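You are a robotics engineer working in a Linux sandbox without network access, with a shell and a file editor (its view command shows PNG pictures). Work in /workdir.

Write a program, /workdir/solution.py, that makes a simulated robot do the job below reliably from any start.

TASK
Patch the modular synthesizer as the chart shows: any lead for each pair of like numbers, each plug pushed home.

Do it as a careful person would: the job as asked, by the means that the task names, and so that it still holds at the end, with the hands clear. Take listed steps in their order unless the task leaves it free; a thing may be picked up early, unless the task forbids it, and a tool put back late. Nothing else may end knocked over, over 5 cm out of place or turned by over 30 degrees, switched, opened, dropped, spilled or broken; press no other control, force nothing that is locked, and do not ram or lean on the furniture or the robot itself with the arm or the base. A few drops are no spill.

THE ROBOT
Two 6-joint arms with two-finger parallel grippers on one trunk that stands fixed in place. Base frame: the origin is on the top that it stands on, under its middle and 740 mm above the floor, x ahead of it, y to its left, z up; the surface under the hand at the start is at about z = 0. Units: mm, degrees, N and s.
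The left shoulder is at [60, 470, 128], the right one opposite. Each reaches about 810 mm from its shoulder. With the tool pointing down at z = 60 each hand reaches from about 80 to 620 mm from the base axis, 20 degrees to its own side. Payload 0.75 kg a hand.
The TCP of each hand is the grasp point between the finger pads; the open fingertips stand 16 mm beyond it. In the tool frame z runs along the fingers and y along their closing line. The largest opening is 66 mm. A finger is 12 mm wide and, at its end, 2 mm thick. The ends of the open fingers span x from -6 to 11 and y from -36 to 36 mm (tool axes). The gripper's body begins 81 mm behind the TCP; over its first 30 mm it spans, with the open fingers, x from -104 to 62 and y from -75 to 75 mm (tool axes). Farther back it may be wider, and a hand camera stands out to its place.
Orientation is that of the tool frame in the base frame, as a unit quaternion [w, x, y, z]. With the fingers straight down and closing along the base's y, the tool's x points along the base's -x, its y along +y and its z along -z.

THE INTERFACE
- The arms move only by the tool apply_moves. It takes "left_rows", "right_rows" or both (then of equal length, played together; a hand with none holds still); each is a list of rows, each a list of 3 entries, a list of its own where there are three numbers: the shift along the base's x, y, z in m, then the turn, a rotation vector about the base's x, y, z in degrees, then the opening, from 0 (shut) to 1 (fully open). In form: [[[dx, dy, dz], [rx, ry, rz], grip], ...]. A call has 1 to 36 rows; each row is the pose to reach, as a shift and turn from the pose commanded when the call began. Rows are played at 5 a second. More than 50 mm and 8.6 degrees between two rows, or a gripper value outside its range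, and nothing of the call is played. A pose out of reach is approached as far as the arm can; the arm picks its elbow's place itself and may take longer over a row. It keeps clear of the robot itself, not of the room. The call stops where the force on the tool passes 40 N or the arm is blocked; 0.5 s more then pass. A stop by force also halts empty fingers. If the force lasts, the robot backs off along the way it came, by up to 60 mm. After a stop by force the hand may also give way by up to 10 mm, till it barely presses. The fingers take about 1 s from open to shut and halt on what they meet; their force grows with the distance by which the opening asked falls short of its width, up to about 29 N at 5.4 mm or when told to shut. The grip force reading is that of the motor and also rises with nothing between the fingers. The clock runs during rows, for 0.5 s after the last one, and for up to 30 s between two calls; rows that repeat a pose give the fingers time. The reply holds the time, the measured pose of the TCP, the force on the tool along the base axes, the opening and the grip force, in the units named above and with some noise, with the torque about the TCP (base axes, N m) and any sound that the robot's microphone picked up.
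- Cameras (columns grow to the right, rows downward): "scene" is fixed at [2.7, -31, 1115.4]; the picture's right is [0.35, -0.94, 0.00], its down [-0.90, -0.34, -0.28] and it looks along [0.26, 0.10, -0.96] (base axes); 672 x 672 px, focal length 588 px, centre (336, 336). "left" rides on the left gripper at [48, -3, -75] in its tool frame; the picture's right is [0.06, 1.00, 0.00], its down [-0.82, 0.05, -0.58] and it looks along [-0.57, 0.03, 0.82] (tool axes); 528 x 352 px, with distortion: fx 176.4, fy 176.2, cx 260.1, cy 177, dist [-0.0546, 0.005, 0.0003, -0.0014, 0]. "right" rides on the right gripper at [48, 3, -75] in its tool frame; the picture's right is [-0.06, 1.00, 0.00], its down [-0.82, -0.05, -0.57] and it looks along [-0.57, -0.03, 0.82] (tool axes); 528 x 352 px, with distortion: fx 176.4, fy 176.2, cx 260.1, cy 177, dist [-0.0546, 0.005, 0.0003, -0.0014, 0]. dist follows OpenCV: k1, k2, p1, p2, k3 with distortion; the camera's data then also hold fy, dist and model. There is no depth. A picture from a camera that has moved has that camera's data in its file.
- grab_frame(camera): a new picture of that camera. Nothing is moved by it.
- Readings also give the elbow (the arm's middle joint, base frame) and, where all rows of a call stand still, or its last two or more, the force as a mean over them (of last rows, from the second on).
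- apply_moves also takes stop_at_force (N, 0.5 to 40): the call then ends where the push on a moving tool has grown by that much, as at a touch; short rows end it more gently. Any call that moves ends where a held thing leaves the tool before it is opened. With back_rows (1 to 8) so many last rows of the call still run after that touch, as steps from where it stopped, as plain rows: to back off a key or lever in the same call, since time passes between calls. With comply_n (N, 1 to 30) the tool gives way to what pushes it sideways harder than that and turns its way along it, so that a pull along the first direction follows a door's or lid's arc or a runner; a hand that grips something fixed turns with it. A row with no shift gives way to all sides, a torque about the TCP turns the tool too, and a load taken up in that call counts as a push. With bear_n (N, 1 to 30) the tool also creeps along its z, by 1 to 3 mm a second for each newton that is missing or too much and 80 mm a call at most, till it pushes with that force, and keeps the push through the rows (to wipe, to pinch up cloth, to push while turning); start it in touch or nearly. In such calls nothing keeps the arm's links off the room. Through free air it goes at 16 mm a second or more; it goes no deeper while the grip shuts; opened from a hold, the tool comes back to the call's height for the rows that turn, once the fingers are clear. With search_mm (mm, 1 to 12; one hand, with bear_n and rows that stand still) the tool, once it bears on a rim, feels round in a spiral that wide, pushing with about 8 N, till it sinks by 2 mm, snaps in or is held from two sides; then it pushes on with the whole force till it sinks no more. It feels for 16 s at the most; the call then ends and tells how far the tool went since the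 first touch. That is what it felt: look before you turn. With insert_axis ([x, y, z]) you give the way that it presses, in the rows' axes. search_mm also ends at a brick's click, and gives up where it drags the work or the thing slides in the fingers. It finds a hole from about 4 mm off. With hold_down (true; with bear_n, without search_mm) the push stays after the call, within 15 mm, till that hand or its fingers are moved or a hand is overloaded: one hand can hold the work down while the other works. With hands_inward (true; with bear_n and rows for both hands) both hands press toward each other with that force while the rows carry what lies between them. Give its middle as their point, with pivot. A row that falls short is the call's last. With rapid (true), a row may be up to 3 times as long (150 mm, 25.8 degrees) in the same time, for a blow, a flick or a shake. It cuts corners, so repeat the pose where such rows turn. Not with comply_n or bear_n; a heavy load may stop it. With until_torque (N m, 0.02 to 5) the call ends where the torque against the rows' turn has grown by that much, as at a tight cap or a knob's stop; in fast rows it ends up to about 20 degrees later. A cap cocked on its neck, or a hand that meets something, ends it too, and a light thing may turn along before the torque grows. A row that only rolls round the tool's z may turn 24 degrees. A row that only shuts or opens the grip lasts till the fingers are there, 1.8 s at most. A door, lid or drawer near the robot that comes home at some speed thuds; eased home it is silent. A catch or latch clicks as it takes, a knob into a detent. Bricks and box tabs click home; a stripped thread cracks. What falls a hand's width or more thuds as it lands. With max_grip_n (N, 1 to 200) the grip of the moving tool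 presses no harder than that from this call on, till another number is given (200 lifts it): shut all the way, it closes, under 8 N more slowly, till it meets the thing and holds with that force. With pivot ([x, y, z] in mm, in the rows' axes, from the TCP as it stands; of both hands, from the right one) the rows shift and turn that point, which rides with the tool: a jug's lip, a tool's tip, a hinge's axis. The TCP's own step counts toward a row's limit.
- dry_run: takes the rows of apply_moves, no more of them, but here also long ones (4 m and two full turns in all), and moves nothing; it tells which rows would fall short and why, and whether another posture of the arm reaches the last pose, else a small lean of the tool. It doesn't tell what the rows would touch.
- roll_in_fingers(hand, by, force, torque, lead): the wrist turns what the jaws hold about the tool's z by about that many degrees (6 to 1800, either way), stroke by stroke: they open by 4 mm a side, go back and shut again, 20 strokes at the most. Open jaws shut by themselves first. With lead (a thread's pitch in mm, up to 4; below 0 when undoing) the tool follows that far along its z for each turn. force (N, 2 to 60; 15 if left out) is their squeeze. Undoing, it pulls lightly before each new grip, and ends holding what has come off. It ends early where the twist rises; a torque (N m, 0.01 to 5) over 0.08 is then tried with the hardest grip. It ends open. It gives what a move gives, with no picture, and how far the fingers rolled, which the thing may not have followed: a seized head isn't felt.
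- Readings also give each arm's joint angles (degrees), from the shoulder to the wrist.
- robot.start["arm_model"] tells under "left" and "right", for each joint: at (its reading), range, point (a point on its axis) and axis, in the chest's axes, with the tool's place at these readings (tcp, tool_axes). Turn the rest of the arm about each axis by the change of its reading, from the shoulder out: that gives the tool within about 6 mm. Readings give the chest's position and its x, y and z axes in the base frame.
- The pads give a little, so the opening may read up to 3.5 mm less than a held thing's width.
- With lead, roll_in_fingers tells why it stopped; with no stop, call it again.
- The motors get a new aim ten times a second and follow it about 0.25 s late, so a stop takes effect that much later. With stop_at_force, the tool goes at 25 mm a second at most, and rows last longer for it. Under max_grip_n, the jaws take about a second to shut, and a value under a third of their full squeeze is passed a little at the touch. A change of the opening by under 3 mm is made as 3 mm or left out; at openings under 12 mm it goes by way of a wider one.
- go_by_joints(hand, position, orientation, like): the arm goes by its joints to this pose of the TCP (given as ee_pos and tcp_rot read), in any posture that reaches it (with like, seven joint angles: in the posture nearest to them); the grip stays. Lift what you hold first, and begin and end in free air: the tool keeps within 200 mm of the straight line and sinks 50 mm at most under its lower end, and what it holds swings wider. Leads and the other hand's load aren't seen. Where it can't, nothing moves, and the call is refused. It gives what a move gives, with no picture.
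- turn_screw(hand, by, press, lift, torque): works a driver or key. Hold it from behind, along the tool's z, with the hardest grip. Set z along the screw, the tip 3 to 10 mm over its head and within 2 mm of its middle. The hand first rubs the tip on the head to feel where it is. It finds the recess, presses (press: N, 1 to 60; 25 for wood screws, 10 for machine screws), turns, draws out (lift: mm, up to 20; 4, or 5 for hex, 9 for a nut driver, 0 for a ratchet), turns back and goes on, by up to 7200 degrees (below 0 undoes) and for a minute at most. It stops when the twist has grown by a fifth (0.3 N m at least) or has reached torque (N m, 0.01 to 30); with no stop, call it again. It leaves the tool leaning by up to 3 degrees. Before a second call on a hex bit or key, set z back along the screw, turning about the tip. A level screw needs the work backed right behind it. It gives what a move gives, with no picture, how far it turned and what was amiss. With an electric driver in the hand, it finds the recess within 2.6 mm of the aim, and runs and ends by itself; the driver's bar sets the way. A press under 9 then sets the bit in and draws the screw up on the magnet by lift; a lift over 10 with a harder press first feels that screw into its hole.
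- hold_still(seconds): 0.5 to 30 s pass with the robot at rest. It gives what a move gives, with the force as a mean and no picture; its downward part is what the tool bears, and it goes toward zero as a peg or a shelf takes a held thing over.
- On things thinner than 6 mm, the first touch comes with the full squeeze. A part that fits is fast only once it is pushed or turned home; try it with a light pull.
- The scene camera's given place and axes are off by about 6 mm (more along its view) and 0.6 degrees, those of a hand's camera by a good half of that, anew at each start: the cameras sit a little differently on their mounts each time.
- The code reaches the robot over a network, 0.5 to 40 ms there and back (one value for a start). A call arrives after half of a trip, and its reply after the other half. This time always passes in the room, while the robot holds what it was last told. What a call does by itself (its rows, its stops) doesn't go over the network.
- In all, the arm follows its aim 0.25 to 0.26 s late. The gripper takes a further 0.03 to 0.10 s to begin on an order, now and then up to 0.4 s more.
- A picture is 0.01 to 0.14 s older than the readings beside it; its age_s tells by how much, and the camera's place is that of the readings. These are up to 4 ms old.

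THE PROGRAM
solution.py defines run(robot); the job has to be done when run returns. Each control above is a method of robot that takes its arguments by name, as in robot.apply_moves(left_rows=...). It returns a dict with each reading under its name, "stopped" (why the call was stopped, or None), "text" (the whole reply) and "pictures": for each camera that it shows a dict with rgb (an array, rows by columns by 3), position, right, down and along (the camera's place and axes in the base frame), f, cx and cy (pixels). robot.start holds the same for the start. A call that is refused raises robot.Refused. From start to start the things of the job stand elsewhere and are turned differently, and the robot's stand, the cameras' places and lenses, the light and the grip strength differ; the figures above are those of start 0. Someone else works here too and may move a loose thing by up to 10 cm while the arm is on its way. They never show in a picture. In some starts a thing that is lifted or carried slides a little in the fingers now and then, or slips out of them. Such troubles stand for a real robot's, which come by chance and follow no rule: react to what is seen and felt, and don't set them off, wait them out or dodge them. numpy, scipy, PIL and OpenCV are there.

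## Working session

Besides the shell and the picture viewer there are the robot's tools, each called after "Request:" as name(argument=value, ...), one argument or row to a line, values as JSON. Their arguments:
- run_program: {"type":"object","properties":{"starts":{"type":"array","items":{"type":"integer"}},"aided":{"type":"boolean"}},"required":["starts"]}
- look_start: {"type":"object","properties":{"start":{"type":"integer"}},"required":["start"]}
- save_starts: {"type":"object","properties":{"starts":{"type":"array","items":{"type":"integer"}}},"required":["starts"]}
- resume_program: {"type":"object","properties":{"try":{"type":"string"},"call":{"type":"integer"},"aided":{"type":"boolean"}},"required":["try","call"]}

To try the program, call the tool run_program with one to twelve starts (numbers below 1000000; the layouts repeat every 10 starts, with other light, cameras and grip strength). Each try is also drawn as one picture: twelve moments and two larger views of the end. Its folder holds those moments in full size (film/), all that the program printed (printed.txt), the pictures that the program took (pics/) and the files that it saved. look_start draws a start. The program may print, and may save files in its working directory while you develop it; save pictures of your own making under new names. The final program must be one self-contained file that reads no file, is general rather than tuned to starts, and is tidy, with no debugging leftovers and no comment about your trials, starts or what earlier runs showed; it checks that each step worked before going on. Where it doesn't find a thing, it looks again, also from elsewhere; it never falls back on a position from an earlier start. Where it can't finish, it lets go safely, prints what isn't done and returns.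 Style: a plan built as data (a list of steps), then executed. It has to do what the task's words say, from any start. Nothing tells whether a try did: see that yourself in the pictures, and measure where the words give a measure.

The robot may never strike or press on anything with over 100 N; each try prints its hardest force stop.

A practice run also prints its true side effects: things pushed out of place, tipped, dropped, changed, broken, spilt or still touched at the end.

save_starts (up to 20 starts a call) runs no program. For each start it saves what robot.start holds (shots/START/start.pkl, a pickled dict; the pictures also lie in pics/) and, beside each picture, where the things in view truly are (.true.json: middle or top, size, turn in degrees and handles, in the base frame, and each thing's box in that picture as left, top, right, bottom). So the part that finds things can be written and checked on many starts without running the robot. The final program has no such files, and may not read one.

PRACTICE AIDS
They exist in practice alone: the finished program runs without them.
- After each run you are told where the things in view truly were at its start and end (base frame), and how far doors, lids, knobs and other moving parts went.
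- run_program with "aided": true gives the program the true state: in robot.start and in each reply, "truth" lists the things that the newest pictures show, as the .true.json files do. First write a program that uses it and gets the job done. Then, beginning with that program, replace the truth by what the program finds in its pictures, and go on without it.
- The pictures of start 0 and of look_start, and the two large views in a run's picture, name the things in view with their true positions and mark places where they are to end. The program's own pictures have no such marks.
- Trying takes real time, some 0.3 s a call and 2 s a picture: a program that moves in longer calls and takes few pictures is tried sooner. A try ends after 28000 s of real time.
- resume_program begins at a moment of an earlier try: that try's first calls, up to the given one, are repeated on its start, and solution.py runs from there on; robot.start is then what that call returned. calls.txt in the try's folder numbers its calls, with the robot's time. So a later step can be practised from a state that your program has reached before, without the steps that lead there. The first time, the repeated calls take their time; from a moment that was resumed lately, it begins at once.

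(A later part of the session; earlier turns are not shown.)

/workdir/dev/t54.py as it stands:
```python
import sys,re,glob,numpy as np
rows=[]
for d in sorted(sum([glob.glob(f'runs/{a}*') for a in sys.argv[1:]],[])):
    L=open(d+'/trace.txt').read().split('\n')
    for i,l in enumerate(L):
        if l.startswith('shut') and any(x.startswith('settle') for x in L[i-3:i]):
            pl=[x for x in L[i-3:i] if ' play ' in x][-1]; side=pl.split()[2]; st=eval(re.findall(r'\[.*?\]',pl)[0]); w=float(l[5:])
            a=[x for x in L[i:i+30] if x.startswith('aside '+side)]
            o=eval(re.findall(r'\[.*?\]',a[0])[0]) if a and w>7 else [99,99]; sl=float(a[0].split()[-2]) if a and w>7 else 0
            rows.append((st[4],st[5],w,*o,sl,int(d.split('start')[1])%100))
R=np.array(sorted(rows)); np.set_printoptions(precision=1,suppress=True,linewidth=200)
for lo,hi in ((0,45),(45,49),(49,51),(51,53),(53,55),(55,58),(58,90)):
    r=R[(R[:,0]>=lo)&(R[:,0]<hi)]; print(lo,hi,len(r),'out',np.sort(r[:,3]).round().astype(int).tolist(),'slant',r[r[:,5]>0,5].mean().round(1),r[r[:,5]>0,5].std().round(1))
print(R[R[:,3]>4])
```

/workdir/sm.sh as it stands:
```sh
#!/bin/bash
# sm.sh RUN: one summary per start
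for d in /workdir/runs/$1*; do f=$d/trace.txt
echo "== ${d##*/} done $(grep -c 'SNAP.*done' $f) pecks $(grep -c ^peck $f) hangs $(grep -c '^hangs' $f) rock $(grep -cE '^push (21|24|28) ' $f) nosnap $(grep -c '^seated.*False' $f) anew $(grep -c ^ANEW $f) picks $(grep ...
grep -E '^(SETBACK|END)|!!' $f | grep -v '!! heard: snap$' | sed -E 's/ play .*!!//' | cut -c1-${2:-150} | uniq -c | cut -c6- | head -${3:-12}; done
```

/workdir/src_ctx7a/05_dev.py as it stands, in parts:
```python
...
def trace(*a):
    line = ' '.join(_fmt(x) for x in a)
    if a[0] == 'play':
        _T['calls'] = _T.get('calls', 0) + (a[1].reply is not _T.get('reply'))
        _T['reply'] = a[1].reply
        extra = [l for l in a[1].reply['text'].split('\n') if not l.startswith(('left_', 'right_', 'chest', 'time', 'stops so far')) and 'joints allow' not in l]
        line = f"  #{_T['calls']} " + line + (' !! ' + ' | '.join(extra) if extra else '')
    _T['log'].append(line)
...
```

Request:
run_program(
  starts=[45,48,7044,871238,12345,53,54,55,52,59],
  aided=true,
)

```text
start 45: the program ran to its end; ended at 1418 s after 1048 calls; force stops 0; side effects: none; picture: runs/042_start45/film.png
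truly, at the start (base frame, mm): red patch lead middle [275.0, 324.0, -5.0]; red plug middle [205.0, 239.0, -3.0], turned -32.0 degrees; red plug middle [234.0, 222.0, -3.0], turned -32.0 degrees; orange patch lead middle [295.0, 316.0, -1.0]; orange plug middle [301.0, 205.0, -3.0], turned 3.0 degrees; orange plug middle [337.0, 223.0, -3.0], turned 30.0 degrees; yellow patch lead middle [438.0, 326.0, -4.0]; yellow plug middle [369.0, 236.0, -3.0], turned 149.0 degrees; yellow plug middle [402.0, 225.0, -3.0], turned 148.0 degrees; green patch lead middle [473.0, 342.0, 0.0]; green plug middle [441.0, 237.0, -3.0], turned 178.0 degrees; green plug middle [476.0, 233.0, -3.0], turned 176.0 degrees; blue patch lead middle [506.0, 346.0, -4.0]; blue plug middle [506.0, 239.0, -3.0], turned 14.0 degrees; blue plug middle [547.0, 240.0, -3.0], turned 13.0 degrees; purple patch lead middle [189.0, -370.0, -5.0]
truly, at the end (base frame, mm): red patch lead middle [321.0, 35.0, 83.0]; red plug middle [255.0, 30.0, 53.0], turned -162.0 degrees; red plug middle [262.0, -1.0, 53.0], turned -109.0 degrees; orange patch lead middle [312.0, -69.0, 90.0]; orange plug middle [293.0, -158.0, 53.0], turned 162.0 degrees; orange plug middle [229.0, -40.0, 53.0], turned 16.0 degrees; yellow patch lead middle [290.0, 64.0, 93.0]; yellow plug middle [243.0, 93.0, 53.0], turned 178.0 degrees; yellow plug middle [210.0, 54.0, 53.0], turned -93.0 degrees; green patch lead middle [310.0, -129.0, 103.0]; green plug middle [248.0, -135.0, 53.0], turned 8.0 degrees; green plug middle [241.0, -103.0, 53.0], turned 157.0 degrees; blue patch lead middle [261.0, -31.0, 115.0]; blue plug middle [254.0, -166.0, 53.0], turned 8.0 degrees; blue plug middle [204.0, 85.0, 53.0], turned 15.0 degrees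; purple patch lead middle [333.0, -42.0, 75.0]

start 48: the program ran to its end; ended at 1361 s after 1009 calls; force stops 0; side effects: none; picture: runs/042_start48/film.png
truly, at the start (base frame, mm): red patch lead middle [213.0, 331.0, -1.0]; red plug middle [138.0, 251.0, 2.0], turned 118.0 degrees; red plug middle [165.0, 232.0, 2.0], turned -12.0 degrees; orange patch lead middle [362.0, 405.0, -1.0]; orange plug middle [317.0, 304.0, 2.0], turned -1.0 degrees; orange plug middle [349.0, 296.0, 2.0], turned 14.0 degrees; yellow patch lead middle [416.0, 390.0, -1.0]; yellow plug middle [389.0, 284.0, 2.0], turned 9.0 degrees; yellow plug middle [422.0, 281.0, 2.0], turned 24.0 degrees; green patch lead middle [496.0, 271.0, -1.0]; green plug middle [414.0, 198.0, 2.0], turned 119.0 degrees; green plug middle [439.0, 177.0, 2.0], turned 122.0 degrees; blue patch lead middle [603.0, 383.0, -1.0]; blue plug middle [585.0, 274.0, 2.0], turned 85.0 degrees; blue plug middle [618.0, 274.0, 2.0], turned 25.0 degrees; purple patch lead middle [100.0, -256.0, -1.0]
truly, at the end (base frame, mm): red patch lead middle [332.0, 61.0, 85.0]; red plug middle [271.0, 89.0, 59.0], turned 163.0 degrees; red plug middle [266.0, 58.0, 58.0], turned -153.0 degrees; orange patch lead middle [345.0, 149.0, 86.0]; orange plug middle [285.0, 184.0, 59.0], turned 179.0 degrees; orange plug middle [275.0, 121.0, 58.0], turned -143.0 degrees; yellow patch lead middle [294.0, -32.0, 94.0]; yellow plug middle [222.0, 32.0, 58.0], turned 161.0 degrees; yellow plug middle [243.0, -101.0, 58.0], turned -113.0 degrees; green patch lead middle [317.0, 113.0, 95.0]; green plug middle [280.0, 153.0, 58.0], turned 175.0 degrees; green plug middle [236.0, 127.0, 58.0], turned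 -139.0 degrees; blue patch lead middle [299.0, 117.0, 99.0]; blue plug middle [245.0, 190.0, 58.0], turned 161.0 degrees; blue plug middle [226.0, 63.0, 58.0], turned -134.0 degrees; purple patch lead middle [323.0, 1.0, 85.0]

start 7044: the program ran to its end; ended at 1192 s after 931 calls; force stops 0; side effects: none; picture: runs/042_start7044/film.png
truly, at the start (base frame, mm): red patch lead middle [177.0, 304.0, 0.0]; red plug middle [109.0, 218.0, 1.0], turned 164.0 degrees; red plug middle [134.0, 209.0, 0.0], turned 164.0 degrees; orange patch lead middle [245.0, 349.0, -2.0]; orange plug middle [257.0, 249.0, 0.0], turned -5.0 degrees; orange plug middle [294.0, 243.0, 0.0], turned 32.0 degrees; yellow patch lead middle [366.0, 347.0, -2.0]; yellow plug middle [353.0, 239.0, 0.0], turned 175.0 degrees; yellow plug middle [384.0, 239.0, 0.0], turned 10.0 degrees; green patch lead middle [397.0, 392.0, -2.0]; green plug middle [410.0, 288.0, 0.0], turned -33.0 degrees; green plug middle [446.0, 288.0, 0.0], turned -169.0 degrees; blue patch lead middle [561.0, 351.0, -3.0]; blue plug middle [536.0, 244.0, 0.0], turned 81.0 degrees; blue plug middle [569.0, 241.0, 0.0], turned 21.0 degrees; purple patch lead middle [193.0, -331.0, -3.0]
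truly, at the end (base frame, mm): red patch lead middle [336.0, 19.0, 73.0]; red plug middle [284.0, 51.0, 56.0], turned -9.0 degrees; red plug middle [279.0, 19.0, 56.0], turned -87.0 degrees; orange patch lead middle [292.0, -16.0, 114.0]; orange plug middle [227.0, -36.0, 56.0], turned -102.0 degrees; orange plug middle [245.0, 58.0, 56.0], turned 158.0 degrees; yellow patch lead middle [360.0, 107.0, 80.0]; yellow plug middle [302.0, 145.0, 56.0], turned 158.0 degrees; yellow plug middle [290.0, 82.0, 56.0], turned -115.0 degrees; green patch lead middle [330.0, 76.0, 82.0]; green plug middle [296.0, 114.0, 56.0], turned 163.0 degrees; green plug middle [251.0, 90.0, 56.0], turned -110.0 degrees; blue patch lead middle [272.0, -11.0, 112.0]; blue plug middle [257.0, 121.0, 56.0], turned 167.0 degrees; blue plug middle [210.0, -130.0, 56.0], turned -132.0 degrees; purple patch lead middle [333.0, -43.0, 85.0]

start 871238: the program ran to its end; ended at 1877 s after 1475 calls; force stops 0; side effects: none; picture: runs/042_start871238/film.png
truly, at the start (base frame, mm): red patch lead middle [213.0, 331.0, 0.0]; red plug middle [138.0, 251.0, 3.0], turned 118.0 degrees; red plug middle [165.0, 232.0, 3.0], turned -12.0 degrees; orange patch lead middle [362.0, 405.0, 0.0]; orange plug middle [317.0, 304.0, 3.0], turned -1.0 degrees; orange plug middle [349.0, 296.0, 3.0], turned 14.0 degrees; yellow patch lead middle [416.0, 390.0, 0.0]; yellow plug middle [389.0, 284.0, 3.0], turned 9.0 degrees; yellow plug middle [422.0, 281.0, 3.0], turned 24.0 degrees; green patch lead middle [496.0, 271.0, 0.0]; green plug middle [414.0, 198.0, 3.0], turned 119.0 degrees; green plug middle [439.0, 177.0, 3.0], turned 122.0 degrees; blue patch lead middle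 [603.0, 383.0, 0.0]; blue plug middle [585.0, 274.0, 3.0], turned 85.0 degrees; blue plug middle [618.0, 274.0, 3.0], turned 25.0 degrees; purple patch lead middle [100.0, -256.0, 0.0]
truly, at the end (base frame, mm): red patch lead middle [335.0, 68.0, 85.0]; red plug middle [273.0, 90.0, 59.0], turned -173.0 degrees; red plug middle [268.0, 58.0, 59.0], turned -154.0 degrees; orange patch lead middle [346.0, 148.0, 87.0]; orange plug middle [285.0, 185.0, 59.0], turned 169.0 degrees; orange plug middle [277.0, 121.0, 59.0], turned -135.0 degrees; yellow patch lead middle [319.0, 117.0, 94.0]; yellow plug middle [281.0, 153.0, 59.0], turned 172.0 degrees; yellow plug middle [237.0, 126.0, 59.0], turned -117.0 degrees; green patch lead middle [298.0, -32.0, 97.0]; green plug middle [225.0, 31.0, 59.0], turned 175.0 degrees; green plug middle [248.0, -101.0, 59.0], turned -144.0 degrees; blue patch lead middle [301.0, 122.0, 100.0]; blue plug middle [245.0, 190.0, 59.0], turned 178.0 degrees; blue plug middle [229.0, 63.0, 59.0], turned -129.0 degrees; purple patch lead middle [327.0, 4.0, 86.0]

start 12345: the program ran to its end; ended at 1500 s after 1091 calls; force stops 0; side effects: none; picture: runs/042_start12345/film.png
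truly, at the start (base frame, mm): red patch lead middle [275.0, 324.0, 2.0]; red plug middle [205.0, 239.0, 3.0], turned -32.0 degrees; red plug middle [234.0, 222.0, 3.0], turned -32.0 degrees; orange patch lead middle [295.0, 316.0, 5.0]; orange plug middle [301.0, 204.0, 3.0], turned 3.0 degrees; orange plug middle [337.0, 223.0, 3.0], turned 30.0 degrees; yellow patch lead middle [438.0, 325.0, 3.0]; yellow plug middle [369.0, 236.0, 3.0], turned 149.0 degrees; yellow plug middle [402.0, 225.0, 3.0], turned 148.0 degrees; green patch lead middle [473.0, 342.0, 6.0]; green plug middle [441.0, 236.0, 4.0], turned 178.0 degrees; green plug middle [476.0, 233.0, 3.0], turned 176.0 degrees; blue patch lead middle [506.0, 346.0, 3.0]; blue plug middle [506.0, 239.0, 3.0], turned 14.0 degrees; blue plug middle [547.0, 239.0, 3.0], turned 13.0 degrees; purple patch lead middle [188.0, -370.0, 1.0]
truly, at the end (base frame, mm): red patch lead middle [319.0, 36.0, 86.0]; red plug middle [255.0, 30.0, 59.0], turned -162.0 degrees; red plug middle [262.0, -1.0, 59.0], turned -105.0 degrees; orange patch lead middle [312.0, -69.0, 95.0]; orange plug middle [293.0, -158.0, 59.0], turned 159.0 degrees; orange plug middle [229.0, -40.0, 59.0], turned -2.0 degrees; yellow patch lead middle [290.0, 66.0, 96.0]; yellow plug middle [243.0, 93.0, 59.0], turned 176.0 degrees; yellow plug middle [210.0, 54.0, 59.0], turned -92.0 degrees; green patch lead middle [309.0, -130.0, 106.0]; green plug middle [248.0, -135.0, 59.0], turned -29.0 degrees; green plug middle [241.0, -103.0, 59.0], turned 155.0 degrees; blue patch lead middle [288.0, -12.0, 99.0]; blue plug middle [235.0, -72.0, 59.0], turned 60.0 degrees; blue plug middle [216.0, 22.0, 59.0], turned 1.0 degrees; purple patch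 lead middle [335.0, -46.0, 83.0]

start 53: the program ran to its end; ended at 1468 s after 1132 calls; force stops 0; side effects: none; picture: runs/042_start53/film.png
truly, at the start (base frame, mm): red patch lead middle [154.0, 302.0, 1.0]; red plug middle [82.0, 218.0, 4.0], turned 121.0 degrees; orange patch lead middle [278.0, 376.0, 1.0]; orange plug middle [273.0, 266.0, 4.0], turned 21.0 degrees; orange plug middle [306.0, 269.0, 4.0], turned 35.0 degrees; yellow patch lead middle [373.0, 409.0, 1.0]; yellow plug middle [348.0, 301.0, 4.0], turned 11.0 degrees; yellow plug middle [381.0, 299.0, 4.0], turned 25.0 degrees; green patch lead middle [435.0, 364.0, 1.0]; green plug middle [422.0, 255.0, 4.0], turned 161.0 degrees; green plug middle [455.0, 256.0, 4.0], turned 163.0 degrees; blue patch lead middle [523.0, 398.0, 1.0]; blue plug middle [489.0, 293.0, 4.0], turned 77.0 degrees; blue plug middle [522.0, 288.0, 4.0], turned 17.0 degrees; purple patch lead middle [104.0, -288.0, 1.0]; purple plug middle [148.0, -187.0, 4.0], turned -23.0 degrees
truly, at the end (base frame, mm): red patch lead middle [336.0, 44.0, 86.0]; red plug middle [280.0, 80.0, 60.0], turned 166.0 degrees; red plug middle [270.0, 50.0, 60.0], turned -170.0 degrees; orange patch lead middle [316.0, -11.0, 86.0]; orange plug middle [259.0, 20.0, 60.0], turned 160.0 degrees; orange plug middle [249.0, -11.0, 60.0], turned -123.0 degrees; yellow patch lead middle [330.0, 95.0, 96.0]; yellow plug middle [301.0, 140.0, 60.0], turned 161.0 degrees; yellow plug middle [253.0, 123.0, 60.0], turned -134.0 degrees; green patch lead middle [281.0, -43.0, 97.0]; green plug middle [222.0, 33.0, 60.0], turned 160.0 degrees; green plug middle [217.0, -101.0, 60.0], turned -133.0 degrees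; blue patch lead middle [290.0, 30.0, 97.0]; blue plug middle [243.0, 93.0, 61.0], turned 153.0 degrees; blue plug middle [211.0, 3.0, 60.0], turned -130.0 degrees; purple patch lead middle [254.0, 17.0, 109.0]

start 54: the program ran to its end; ended at 1251 s after 1001 calls; force stops 0; side effects: none; picture: runs/042_start54/film.png
truly, at the start (base frame, mm): red patch lead middle [176.0, 303.0, -2.0]; red plug middle [108.0, 219.0, -1.0], turned 163.0 degrees; red plug middle [133.0, 208.0, -2.0], turned 165.0 degrees; orange patch lead middle [245.0, 349.0, -4.0]; orange plug middle [259.0, 249.0, -2.0], turned 3.0 degrees; orange plug middle [294.0, 243.0, -2.0], turned 31.0 degrees; yellow patch lead middle [369.0, 346.0, -4.0]; yellow plug middle [357.0, 238.0, -2.0], turned 2.0 degrees; yellow plug middle [383.0, 237.0, -2.0], turned 2.0 degrees; green patch lead middle [403.0, 391.0, -4.0]; green plug middle [416.0, 288.0, -2.0], turned -13.0 degrees; green plug middle [451.0, 286.0, -2.0], turned -167.0 degrees; blue patch lead middle [561.0, 351.0, -5.0]; blue plug middle [536.0, 244.0, -2.0], turned 81.0 degrees; blue plug middle [569.0, 241.0, -2.0], turned 21.0 degrees; purple patch lead middle [193.0, -331.0, -5.0]
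truly, at the end (base frame, mm): red patch lead middle [325.0, 19.0, 76.0]; red plug middle [284.0, 51.0, 54.0], turned -10.0 degrees; red plug middle [279.0, 19.0, 53.0], turned 16.0 degrees; orange patch lead middle [393.0, 462.0, -2.0]; orange plug middle [338.0, 370.0, -2.0], turned 4.0 degrees; orange plug middle [360.0, 360.0, -2.0], turned 170.0 degrees; yellow patch lead middle [396.0, 361.0, -5.0]; yellow plug middle [358.0, 238.0, -2.0], turned 147.0 degrees; yellow plug middle [518.0, 304.0, -2.0], turned -137.0 degrees; green patch lead middle [323.0, -101.0, 92.0]; green plug middle [261.0, -75.0, 53.0], turned 172.0 degrees; green plug middle [255.0, -107.0, 54.0], turned -125.0 degrees; blue patch lead middle [561.0, 351.0, -5.0]; blue plug middle [536.0, 244.0, -2.0], turned 81.0 degrees; blue plug middle [569.0, 241.0, -2.0], turned 31.0 degrees; purple patch lead middle [335.0, -39.0, 88.0]
Giving up: the right arm does not reach.
Giving up: the right arm does not reach.
Not done: the lead between jack 10 of row 1 and jack 6 of row 2
Not done: the lead between jack 8 of row 2 and jack 9 of row 2
Not done: the lead between jack 4 of row 2 and jack 7 of row 2
Not done: the lead between jack 1 of row 2 and jack 5 of row 2
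Not done: the lead between jack 2 of row 2 and jack 10 of row 2

start 55: the program ran to its end; ended at 1996 s after 1358 calls; force stops 0; side effects: none; picture: runs/042_start55/film.png
truly, at the start (base frame, mm): red patch lead middle [275.0, 324.0, 0.0]; red plug middle [205.0, 239.0, 1.0], turned -32.0 degrees; red plug middle [234.0, 222.0, 1.0], turned -32.0 degrees; orange patch lead middle [295.0, 316.0, 4.0]; orange plug middle [301.0, 205.0, 1.0], turned 3.0 degrees; orange plug middle [337.0, 223.0, 1.0], turned 30.0 degrees; yellow patch lead middle [438.0, 326.0, 1.0]; yellow plug middle [369.0, 236.0, 1.0], turned 149.0 degrees; yellow plug middle [402.0, 225.0, 1.0], turned 148.0 degrees; green patch lead middle [473.0, 342.0, 4.0]; green plug middle [441.0, 237.0, 2.0], turned 178.0 degrees; green plug middle [476.0, 233.0, 1.0], turned 176.0 degrees; blue patch lead middle [506.0, 346.0, 1.0]; blue plug middle [506.0, 239.0, 1.0], turned 14.0 degrees; blue plug middle [547.0, 240.0, 1.0], turned 13.0 degrees; purple patch lead middle [189.0, -370.0, 0.0]
truly, at the end (base frame, mm): red patch lead middle [318.0, 37.0, 81.0]; red plug middle [255.0, 30.0, 57.0], turned -163.0 degrees; red plug middle [262.0, -1.0, 57.0], turned -103.0 degrees; orange patch lead middle [289.0, 71.0, 96.0]; orange plug middle [210.0, 54.0, 57.0], turned 174.0 degrees; orange plug middle [243.0, 93.0, 57.0], turned 11.0 degrees; yellow patch lead middle [317.0, -69.0, 99.0]; yellow plug middle [229.0, -40.0, 57.0], turned -174.0 degrees; yellow plug middle [293.0, -158.0, 58.0], turned -91.0 degrees; green patch lead middle [309.0, -128.0, 105.0]; green plug middle [248.0, -135.0, 58.0], turned -6.0 degrees; green plug middle [241.0, -103.0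, 57.0], turned 160.0 degrees; blue patch lead middle [269.0, 67.0, 106.0]; blue plug middle [223.0, -9.0, 57.0], turned 17.0 degrees; blue plug middle [197.0, 116.0, 57.0], turned 14.0 degrees; purple patch lead middle [335.0, -41.0, 84.0]
Giving up: no free lead is to be had.
Not done: the lead between jack 2 of row 2 and jack 10 of row 2

start 52: the program ran to its end; ended at 1302 s after 968 calls; force stops 0; side effects: none; picture: runs/042_start52/film.png
truly, at the start (base frame, mm): red patch lead middle [214.0, 218.0, 0.0]; red plug middle [186.0, 123.0, 3.0], turned 67.0 degrees; red plug middle [215.0, 107.0, 3.0], turned 116.0 degrees; orange patch lead middle [249.0, 351.0, 0.0]; orange plug middle [233.0, 242.0, 3.0], turned 6.0 degrees; orange plug middle [266.0, 242.0, 3.0], turned 38.0 degrees; yellow patch lead middle [328.0, 351.0, 0.0]; yellow plug middle [324.0, 241.0, 3.0], turned 21.0 degrees; yellow plug middle [357.0, 245.0, 3.0], turned 36.0 degrees; green patch lead middle [397.0, 396.0, 0.0]; green plug middle [400.0, 286.0, 3.0], turned 169.0 degrees; green plug middle [433.0, 292.0, 3.0], turned 172.0 degrees; blue patch lead middle [514.0, 391.0, 0.0]; blue plug middle [518.0, 282.0, 3.0], turned 96.0 degrees; blue plug middle [550.0, 288.0, 3.0], turned 36.0 degrees; purple patch lead middle [266.0, -293.0, 0.0]
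truly, at the end (base frame, mm): red patch lead middle [377.0, 78.0, 83.0]; red plug middle [325.0, 60.0, 58.0], turned -156.0 degrees; red plug middle [327.0, 28.0, 59.0], turned -92.0 degrees; orange patch lead middle [397.0, -22.0, 92.0]; orange plug middle [330.0, -4.0, 58.0], turned -176.0 degrees; orange plug middle [333.0, -36.0, 58.0], turned -140.0 degrees; yellow patch lead middle [385.0, 132.0, 89.0]; yellow plug middle [317.0, 156.0, 58.0], turned -173.0 degrees; yellow plug middle [322.0, 92.0, 59.0], turned -130.0 degrees; green patch lead middle [365.0, 95.0, 98.0]; green plug middle [319.0, 124.0, 59.0], turned 177.0 degrees; green plug middle [282.0, 89.0, 58.0], turned -117.0 degrees; blue patch lead middle [364.0, -79.0, 99.0]; blue plug middle [295.0, -71.0, 59.0], turned -174.0 degrees; blue plug middle [298.0, -103.0, 59.0], turned -124.0 degrees; purple patch lead middle [402.0, -81.0, 88.0]

start 59: the program ran to its end; ended at 567 s after 432 calls; force stops 0; side effects: none; picture: runs/042_start59/film.png
truly, at the start (base frame, mm): red patch lead middle [183.0, 334.0, 1.0]; red plug middle [125.0, 241.0, 4.0], turned 130.0 degrees; red plug middle [155.0, 228.0, 4.0], turned 0.0 degrees; orange patch lead middle [252.0, 367.0, 1.0]; orange plug middle [208.0, 266.0, 4.0], turned 0.0 degrees; orange plug middle [240.0, 258.0, 4.0], turned 16.0 degrees; yellow patch lead middle [406.0, 332.0, 1.0]; yellow plug middle [370.0, 228.0, 4.0], turned 5.0 degrees; yellow plug middle [402.0, 222.0, 4.0], turned 20.0 degrees; green patch lead middle [464.0, 347.0, 1.0]; green plug middle [438.0, 240.0, 4.0], turned 153.0 degrees; green plug middle [471.0, 238.0, 4.0], turned 156.0 degrees; blue patch lead middle [543.0,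 391.0, 1.0]; blue plug middle [519.0, 284.0, 4.0], turned 82.0 degrees; blue plug middle [552.0, 281.0, 4.0], turned 22.0 degrees; purple patch lead middle [85.0, -233.0, 1.0]
truly, at the end (base frame, mm): red patch lead middle [394.0, 21.0, 94.0]; red plug middle [331.0, 47.0, 60.0], turned 169.0 degrees; red plug middle [326.0, 15.0, 60.0], turned -153.0 degrees; orange patch lead middle [383.0, -49.0, 102.0]; orange plug middle [321.0, -16.0, 60.0], turned 167.0 degrees; orange plug middle [316.0, -48.0, 60.0], turned -151.0 degrees; yellow patch lead middle [406.0, 332.0, 1.0]; yellow plug middle [370.0, 228.0, 4.0], turned 5.0 degrees; yellow plug middle [402.0, 222.0, 4.0], turned 31.0 degrees; green patch lead middle [464.0, 347.0, 1.0]; green plug middle [438.0, 240.0, 4.0], turned 153.0 degrees; green plug middle [471.0, 238.0, 4.0], turned 156.0 degrees; blue patch lead middle [543.0, 391.0, 1.0]; blue plug middle [519.0, 284.0, 4.0], turned 82.0 degrees; blue plug middle [552.0, 281.0, 4.0], turned 22.0 degrees; purple patch lead middle [257.0, -125.0, 98.0]
Giving up: the left arm does not reach.
Not done: the lead between jack 1 of row 1 and jack 3 of row 1
Not done: the lead between jack 2 of row 1 and jack 3 of row 2
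Not done: the lead between jack 10 of row 1 and jack 6 of row 2
Not done: the lead between jack 8 of row 2 and jack 9 of row 2
Not done: the lead between jack 4 of row 2 and jack 7 of row 2
Not done: the lead between jack 1 of row 2 and jack 5 of row 2
Not done: the lead between jack 2 of row 2 and jack 10 of row 2
```

```bash
cd /workdir && sed -i "s/grep -v '!! heard: snap\$'/sed -E 's# ?\\\\|? ?head pan, tilt: \\\\[[^]]*\\\\] ?\\\\|?##' | grep -vE '!! ?(heard: snap)?\$'/" sm.sh; ./sm.sh 042 150 10; python3 dev/t54.py 042
```

```text
== 042_start12345 done 10 pecks 22 hangs 12 rock 9 nosnap 0 anew 0 picks 13 noway 0
 2   #915 heard: thud
== 042_start45 done 10 pecks 20 hangs 12 rock 7 nosnap 0 anew 0 picks 12 noway 0
== 042_start48 done 10 pecks 24 hangs 12 rock 4 nosnap 0 anew 0 picks 11 noway 0
== 042_start52 done 10 pecks 21 hangs 12 rock 5 nosnap 0 anew 0 picks 10 noway 0
== 042_start53 done 10 pecks 29 hangs 11 rock 5 nosnap 0 anew 0 picks 16 noway 0
 1   #219 right hand out of reach, approached as far as the arm can: row 17 (row 17: the arm would meet the robot's body; short by 9.0 mm and 3.0 degrees
 1   #313 right hand out of reach, approached as far as the arm can: row 17 (row 17: the arm would meet the robot's body; short by 12.0 mm and 4.0 degree
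 1   #478 right hand out of reach, approached as far as the arm can: row 17 (row 17: the arm would meet the robot's body; short by 10.0 mm and 3.0 degree
 1   #953 right hand out of reach, approached as far as the arm can: row 17 (row 17: the arm would meet the robot's body; short by 6.0 mm and 2.0 degrees
 1   #994 right hand out of reach, approached as far as the arm can: row 17 (row 17: the arm would meet the robot's body; short by 11.0 mm and 4.0 degree
== 042_start54 done 4 pecks 30 hangs 11 rock 2 nosnap 1 anew 0 picks 5 noway 0
 1 SETBACK plug_second 0 a plug has not snapped home
 1   #401 heard: pop
 3 SETBACK take_other_end 3 no plug is seen hanging still
 1 SETBACK plug_second 4 the right arm does not reach
 4 SETBACK free_lead 4 the right arm does not reach
 5 SETBACK give_up None the right arm does not reach
== 042_start55 done 9 pecks 18 hangs 12 rock 3 nosnap 0 anew 0 picks 11 noway 0
 5 SETBACK take_lead 9 no free lead is to be had
== 042_start59 done 3 pecks 6 hangs 6 rock 0 nosnap 0 anew 1 picks 4 noway 0
 1 SETBACK take_other_end 3 no plug is seen hanging still
 4 SETBACK take_other_end 3 the left arm does not reach
== 042_start7044 done 10 pecks 26 hangs 10 rock 5 nosnap 0 anew 0 picks 10 noway 0
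 1   #141 right hand out of reach, approached as far as the arm can: row 1 (row 1: the arm would meet the robot's body; short by 4.0 mm and 0.0 degrees)
 1   #149 right hand out of reach, approached as far as the arm can: row 1 (row 1: the arm would meet the robot's body; short by 5.0 mm and 0.0 degrees)
 1 SETBACK take_lead 1 an arm was held up
 1   #152 right hand out of reach, approached as far as the arm can: row 1 (row 1: the arm would meet the robot's body; short by 5.0 mm and 1.0 degrees)
== 042_start871238 done 10 pecks 51 hangs 15 rock 11 nosnap 1 anew 0 picks 11 noway 0
 1 SETBACK plug_second 2 a plug does not find its jack
 1   #559 heard: pop
 1 SETBACK plug_second 2 a plug has not snapped home
 1   #631 heard: pop
0 45 4 out [-1, 0, 3, 4] slant 53.3 1.8
45 49 2 out [-2, -1] slant 52.6 0.4
49 51 6 out [-2, -2, -1, 0, 0, 5] slant 51.4 3.1
51 53 28 out [-4, -2, -2, -2, -2, -2, -2, -2, -2, -1, -1, -1, -1, -1, -1, -1, -1, 0, 0, 0, 0, 0, 0, 1, 1, 1, 1, 1] slant 54.0 1.7
53 55 37 out [-3, -3, -3, -3, -3, -2, -2, -2, -2, -2, -2, -1, -1, -1, -1, -1, -1, -1, -1, 0, 0, 0, 0, 0, 0, 0, 0, 0, 0, 1, 1, 1, 2, 2, 3, 3, 3] slant 55.0 1.7
55 58 9 out [-3, -2, -1, -1, 0, 0, 0, 1, 2] slant 55.2 1.6
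58 90 4 out [-1, 0, 0, 1] slant 53.0 1.8
[[35.2 20.7  9.8  4.   0.9 51.  54. ]
 [49.5 20.1  9.   5.3  4.8 45.7 45. ]]
```

```bash
cd /workdir && cat > af.sh <<'EOF'
#!/bin/bash
# af.sh RUN N(done count before) [regex] [width] : trace of the lead after N done
f=/workdir/runs/$1/trace.txt
a=$(grep -n 'SNAP.*\(done\|chart\)' $f | sed -n $(($2+1))p | cut -d: -f1); b=$(grep -n 'SNAP.*\(done\|chart\)' $f | sed -n $(($2+2))p | cut -d: -f1)
sed -n "$a,${b:-\$}p" $f | grep -E "${3:-^(pick|shut|hangs|SETB|SNAP|aside|ANEW|no route)}" | sed -E 's/(\.[0-9])[0-9]+/\1/g; s/, /,/g' | cut -c1-${4:-140}
EOF
chmod +x af.sh; ./af.sh 042_start59 3 '^(pick|shut|hang|SETB|SNAP|aside|hold|ANEW|no route)| pic .*(pick|holds)' 200 | head -70
```

```text
SNAP 339 done
  #344 pic 82 right pick
pick 0.7 [269.5,-228.5,2.7] [275.2,-229.7,2.7] [-83.5,-38.0,0.0]
shut 8.6
hanging 0.5 0.7 [26.3,-48.4,2.4]
hanging 0.4 0.7 [26.0,-47.8,3.3]
hanging 0.5 0.7 [24.8,-46.0,3.8]
hanging 0.5 0.6 [20.2,-40.3,-18.3]
hanging 0.5 0.6 [20.2,-39.9,-18.1]
hanging 0.5 0.6 [20.2,-39.9,-18.1]
hangs [22.4,-42.1,6.2] [8.4,-2.6] 0.2 0.0 0.4 
hanging 0.3 0.6 [-33.7,29.6,-7.3]
hanging 0.2 0.5 [7.3,53.5,-7.3]
hanging 0.2 0.3 [17.6,13.7,-29.3]
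hanging 0.1 0.2 [32.5,17.9,13.7]
hanging 0.1 0.2 [35.5,14.9,8.7]
hanging 0.1 0.2 [32.5,17.9,13.8]
hanging 0.4 0.6 [-30.6,37.8,-3.2]
hanging 0.4 0.6 [-34.1,34.8,-6.7]
hanging 0.5 0.7 [-8.3,42.5,-5.5]
hanging 0.0 0.0 [-14.2,18.9,13.8]
hanging 0.0 0.0 [-14.2,18.4,13.2]
hanging 0.0 0.0 [-14.2,19.2,13.9]
hanging 0.2 0.3 [18.6,11.3,-28.2]
hanging 0.2 0.3 [18.3,11.6,-27.9]
hanging 0.2 0.3 [18.4,11.5,-28.0]
hanging 0.2 0.3 [33.5,11.2,-1.2]
hanging 0.1 0.3 [33.0,12.7,-0.0]
hanging 0.1 0.3 [32.8,12.9,0.2]
hanging 0.2 0.3 [25.3,6.4,-38.2]
hanging 0.4 0.7 [-35.9,23.0,-8.2]
hanging 0.4 0.7 [-2.9,52.7,-3.2]
hanging 0.1 0.3 [41.5,15.1,4.0]
hanging 0.1 0.1 [-1.5,-31.3,-17.4]
hanging 0.1 0.3 [41.7,14.5,3.6]
SETBACK take_other_end 3 no plug is seen hanging still
SNAP 408 recovered
no route left [[196.5,36.9,242.3,-60.2,53.2,-0.0],[176.5,71.6,242.3,-60.2,53.2,-0.0],[108.0,48.7,221.0,-60.0,53.0,0.0]]
SETBACK take_other_end 3 the left arm does not reach
SNAP 412 recovered
no route left [[196.5,36.9,242.3,-60.2,53.2,-0.0],[176.5,71.6,242.3,-60.2,53.2,-0.0],[108.0,48.7,221.0,-60.0,53.0,0.0]]
SETBACK take_other_end 3 the left arm does not reach
SNAP 416 recovered
no route left [[196.5,36.9,242.3,-60.2,53.2,-0.0],[176.5,71.6,242.3,-60.2,53.2,-0.0],[108.0,48.7,221.0,-60.0,53.0,0.0]]
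SETBACK take_other_end 3 the left arm does not reach
SNAP 420 recovered
no route left [[196.5,36.9,242.3,-60.2,53.2,-0.0],[176.5,71.6,242.3,-60.2,53.2,-0.0],[108.0,48.7,221.0,-60.0,53.0,0.0]]
SETBACK take_other_end 3 the left arm does not reach
```

```bash
cd /workdir && ./af.sh 042_start59 2; python3 dev/dv.py 042_start59 f 3 1 82 83 86 89 92 98
```

```text
SNAP 205 done
pick 0.8 [150.6,-150.7,2.7] [151.8,-150.7,2.7] [238.1,-38.0,-20.0]
shut 8.6
hangs [3.0,-2.5,0.1] [-0.6,-0.8] 1.0 0.3 1.1 
shut 9.1
SNAP 254 one
aside right 0.6 [8.9,-0.4] 53.1 -0.2
aside left 0.5 [-0.6,1.9] 52.6 0.2
aside right 0.6 [9.1,-0.2] 53.9 -0.5
aside left 0.5 [-1.4,1.3] 50.1 0.9
ANEW right
hangs [-21.8,12.4,20.5] [1.9,36.2] 0.0 1.3 0.7 
hangs [-3.0,-0.1,0.7] [-1.3,35.8] 0.0 0.7 0.0 
shut 9.6
SNAP 291 one
aside left 0.5 [-1.5,1.1] 51.2 0.1
aside right 0.5 [3.4,1.0] 55.6 0.8
SNAP 296 both
SNAP 317 half
SNAP 339 done
```

View /workdir/v/m.png

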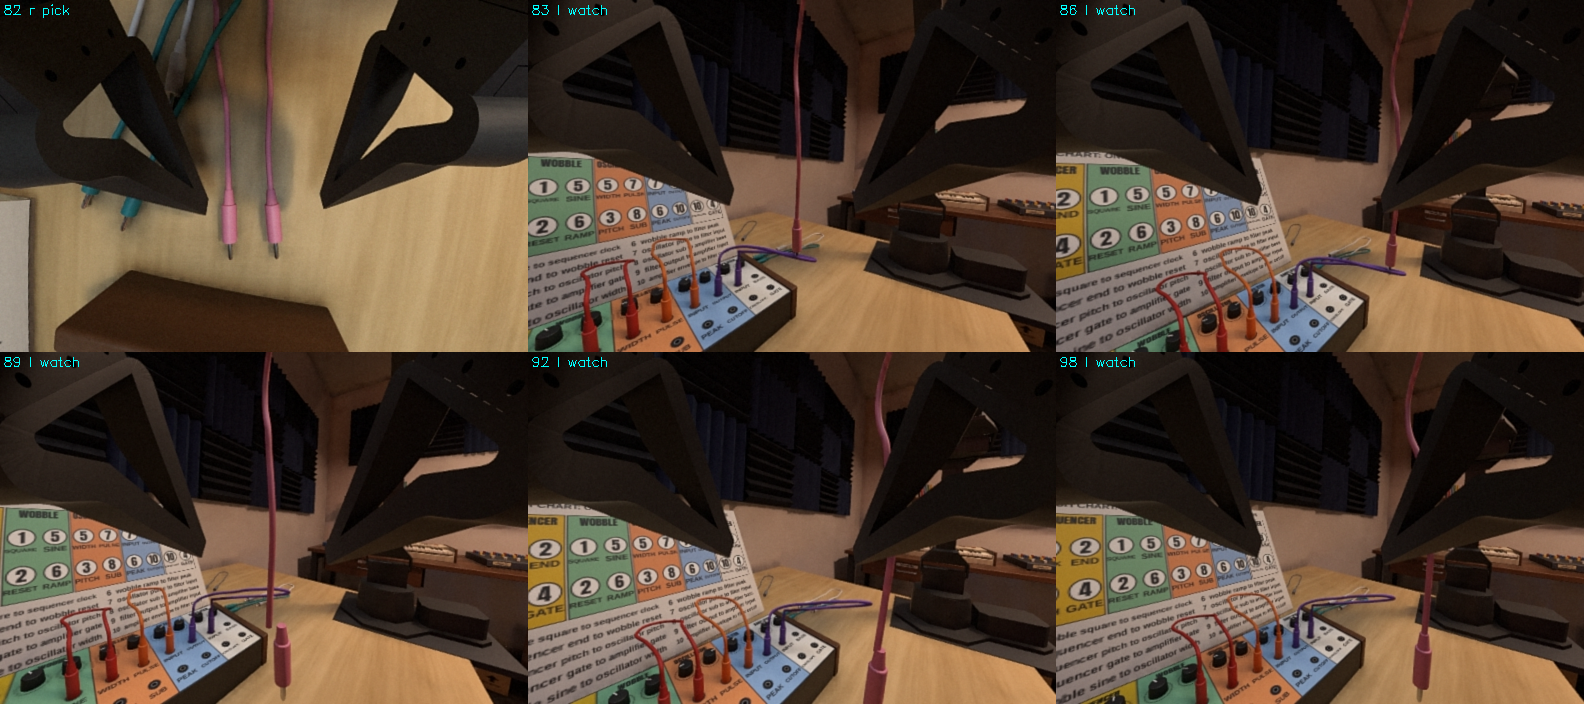

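```bash
cd /workdir && ./af.sh 042_start54 0 '^(pick|hangs|SETB|SNAP|aside|hold|ANEW|no route|peck|push|jack|patch)' 130 | head -64; echo; ./af.sh 042_start54 3;  ./af.sh 042_start54 4 '^(pick|hangs|SETB|SNAP|aside|ANEW|no route|patch)' 200 | head -16
```

```text
SNAP 66 chart
pick 0.3 [110.3,220.7,-2.8] [111.9,221.2,-2.8] [44.7,-38.0,0.0]
hangs [1.7,-3.4,0.4] [-0.8,-0.4] 1.4 0.0 0.5 T red [-2,-2,0] z148 tilt 2/1
SNAP 95 one
hold 0.7 [5.8,-2.1] -0.4 51.7 9.1 T red [-4,0,-1] z239 tilt 7/2
hold 0.7 [0.6,-1.2] -0.9 53.2 8.8 T red [-4,-3,-1] z243 tilt 4/3
aside left 0.6 [4.7,-1.2] 56.7 -3.8
aside right 0.5 [1.3,-1.1] 49.8 2.4
SNAP 100 both
patch 3 4 -10.5 -15.5 10.4
hold 0.6 [4.7,-2.7] -0.0 56.7 9.1 T red [-3,-1,-1] z78 tilt 1/1
jack [0.0,0.3,0.0]
peck [0.0,0.0] [0.4,0.2,-6.3] [-0.7,1.7,5.7]
push 10 [-0.2,-0.1,-2.7] -0.2 [1.8,-1.9,7.4] None T red [-3,-1,-1] z59 tilt 1/1
push 19 [-0.3,0.2,-8.4] -0.1 [3.1,-7.4,13.9] snap T red [-3,-2,-1] z53 tilt 0/1
SNAP 120 half
hold 0.6 [1.3,-0.9] 0.3 49.8 8.8 T red [-6,-1,0] z80 tilt 5/0
jack [-0.1,-0.1,0.0]
peck [0.0,0.0] [0.7,0.2,-1.5] [-1.5,-3.5,6.8]
peck [-1.5,0.0] [-1.5,0.8,-1.6] [-1.8,-4.1,7.2]
peck [-1.0,-0.5] [-1.2,0.5,-1.5] [-0.9,-2.9,6.2]
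peck [2.5,0.0] [2.6,1.1,-1.4] [-2.0,-3.7,6.9]
peck [0.0,-1.0] [0.8,-2.3,-1.6] [-2.0,-7.6,8.1]
peck [-3.0,-0.5] [-2.8,-1.2,-1.8] [-1.5,-2.3,6.7]
peck [2.5,-0.5] [4.2,-0.5,-1.4] [-0.6,-2.1,6.1]
peck [1.5,-0.5] [1.5,-0.6,-1.5] [-1.9,-3.3,6.5]
peck [-1.0,-1.0] [-1.2,0.2,-1.9] [-2.8,-5.8,8.1]
peck [-4.0,0.5] [-3.6,-1.0,-1.7] [-1.5,-7.4,6.4]
hold 0.6 [1.3,-1.2] -0.3 49.8 9.1 T red [-6,0,0] z79 tilt 8/0
peck [0.0,0.0] [0.6,0.9,-1.5] [-2.0,-0.4,6.2]
peck [-1.0,0.0] [-0.4,-0.9,-1.8] [-2.2,-5.1,6.5]
peck [-2.0,0.0] [-1.7,1.3,-1.7] [-2.0,-2.4,6.4]
peck [2.0,-0.5] [3.3,-0.2,-1.5] [-2.2,-6.7,7.5]
peck [-2.5,-0.5] [-1.6,-0.2,-2.1] [0.5,-4.7,6.7]
peck [1.5,-0.5] [2.4,-2.1,-1.8] [-1.4,-3.4,6.1]
peck [1.5,0.0] [1.8,-0.9,-2.3] [-2.6,-6.3,7.9]
peck [-3.5,0.0] [-2.7,0.6,-2.8] [-1.8,-6.0,6.7]
peck [-4.0,-0.5] [-3.3,-0.4,-3.0] [-2.1,-6.2,6.2]
push 10 [3.9,-0.4,-1.6] 0.4 [1.8,0.0,12.5] None T red [-7,-1,1] z65 tilt 26/0
push 19 [11.1,-6.7,-17.4] -0.5 [3.9,4.9,14.9] None T red [-8,0,5] z54 tilt 67/1
SETBACK plug_second 0 a plug has not snapped home
SNAP 393 recovered
patch 3 4 -10.5 -15.5 10.4
push -8 [-0.0,0.0,0.1] -0.1 [-0.9,0.5,-6.4] None T red [-2,-1,-1] z54 tilt 0/0
push -14 [0.3,0.1,0.3] 0.1 [-0.2,-2.1,-11.9] None T red [-2,-2,-1] z54 tilt 1/1
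push -20 [11.4,-9.7,31.1] -2.0 [1.2,-1.8,-1.5] pop T red [-3,-1,-2] z84 tilt 2/4
hangs [-6.4,2.7,26.4] [-15.9,38.3] 0.0 0.0 0.0 T red [-1,1,-3] z171 tilt 44/46
SNAP 417 one
hold 0.7 [-0.3,3.7] 1.3 53.1 9.1 T red [-3,-1,-1] z232 tilt 8/3
hold 0.7 [1.0,-0.3] 0.9 52.7 9.1 T red [0,2,-2] z242 tilt 1/2
aside left 0.5 [-0.3,4.6] 57.9 -3.1
aside right 0.6 [4.0,0.9] 51.0 3.9
SNAP 422 both
patch 3 4 -10.5 -15.5 10.4
hold 0.7 [-0.3,4.0] 0.2 57.9 9.1 T red [-3,-1,0] z80 tilt 1/1
jack [0.1,0.4,0.0]
peck [0.0,0.0] [-0.6,0.5,-4.7] [1.1,1.0,4.7]
push 10 [-1.0,-0.3,-4.6] 0.3 [2.0,-4.3,7.5] None T red [-2,-2,-1] z59 tilt 3/0
push 19 [-0.6,-0.5,-10.6] 0.2 [2.1,-3.9,15.4] snap T red [-2,-2,0] z54 tilt 2/1
SNAP 447 half
hold 0.6 [4.0,-0.0] 0.2 51.0 9.1 T red [-2,-1,-1] z80 tilt 0/1
jack [-0.1,0.0,0.0]
peck [0.0,0.0] [-0.2,-0.2,-4.7] [-0.3,-1.3,5.8]
push 10 [-0.0,0.2,-4.8] -0.4 [1.9,4.3,9.6] None T red [-2,-2,-1] z59 tilt 1/0

SNAP 631 done
pick 0.9 [355.5,-229.1,-2.8] [358.7,-228.9,-2.8] [-74.3,-38.0,0.0]
shut 8.8
hangs [17.8,29.9,-0.5] [-26.0,5.4] 0.1 47.0 6.7 
SETBACK take_other_end 3 no plug is seen hanging still
SNAP 701 recovered
hangs [-13.7,38.2,8.8] [47.8,-17.8] 0.3 0.0 17.5 
SETBACK take_other_end 3 no plug is seen hanging still
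SNAP 756 recovered
hangs [100.6,-44.2,-89.5] [52.0,9.3] 0.0 0.0 0.1 T gre [-12,-11,-5] z54 tilt 0/67
hangs [23.2,30.3,-8.3] [-50.1,-0.6] 0.1 31.9 8.3 
hangs [2.6,14.0,10.1] [-9.9,3.2] 28.7 0.0 4.6 
SETBACK take_other_end 3 no plug is seen hanging still
SNAP 811 recovered
hangs [6.4,-7.0,-6.1] [1.7,-1.0] 1.1 0.0 0.3 T whi [-2,0,3] z144 tilt 2/2
shut 9.4
SNAP 825 one
aside right 0.6 [4.3,-2.5] 53.6 -2.4
aside left 0.5 [-3.1,-0.8] 53.5 -2.2
SNAP 830 both
SNAP 854 half
SNAP 882 done
SNAP 882 done
pick 0.7 [408.0,-287.2,-2.8] [410.1,-288.8,-2.8] [-85.8,-38.0,0.0]
hangs [0.7,1.1,1.2] [0.1,-1.6] 0.0 0.3 0.1 
SNAP 909 one
aside right 0.6 [4.8,-1.0] 52.9 -1.4
aside left 0.4 [-2.5,1.7] 57.1 -2.7
SNAP 914 both
patch 1 12 -10.5 -15.5 10.4
SNAP 935 half
no route right [[212.3,99.8,89.0,-2.5,51.2,-0.1],[212.3,99.8,174.1,-2.5,51.2,-0.1]]
SETBACK plug_second 4 the right arm does not reach
no route right [[213.7,98.4,80.4,-2.6,51.0,-0.2],[213.7,98.4,174.1,-2.6,51.0,-0.2]]
SETBACK free_lead 4 the right arm does not reach
no route right [[215.1,97.9,75.5,-2.7,50.9,0.0],[215.1,97.9,174.1,-2.7,50.9,0.0]]
SETBACK free_lead 4 the right arm does not reach
no route right [[215.8,98.2,75.0,-2.7,50.9,0.2],[215.8,98.2,174.1,-2.7,50.9,0.2]]
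```

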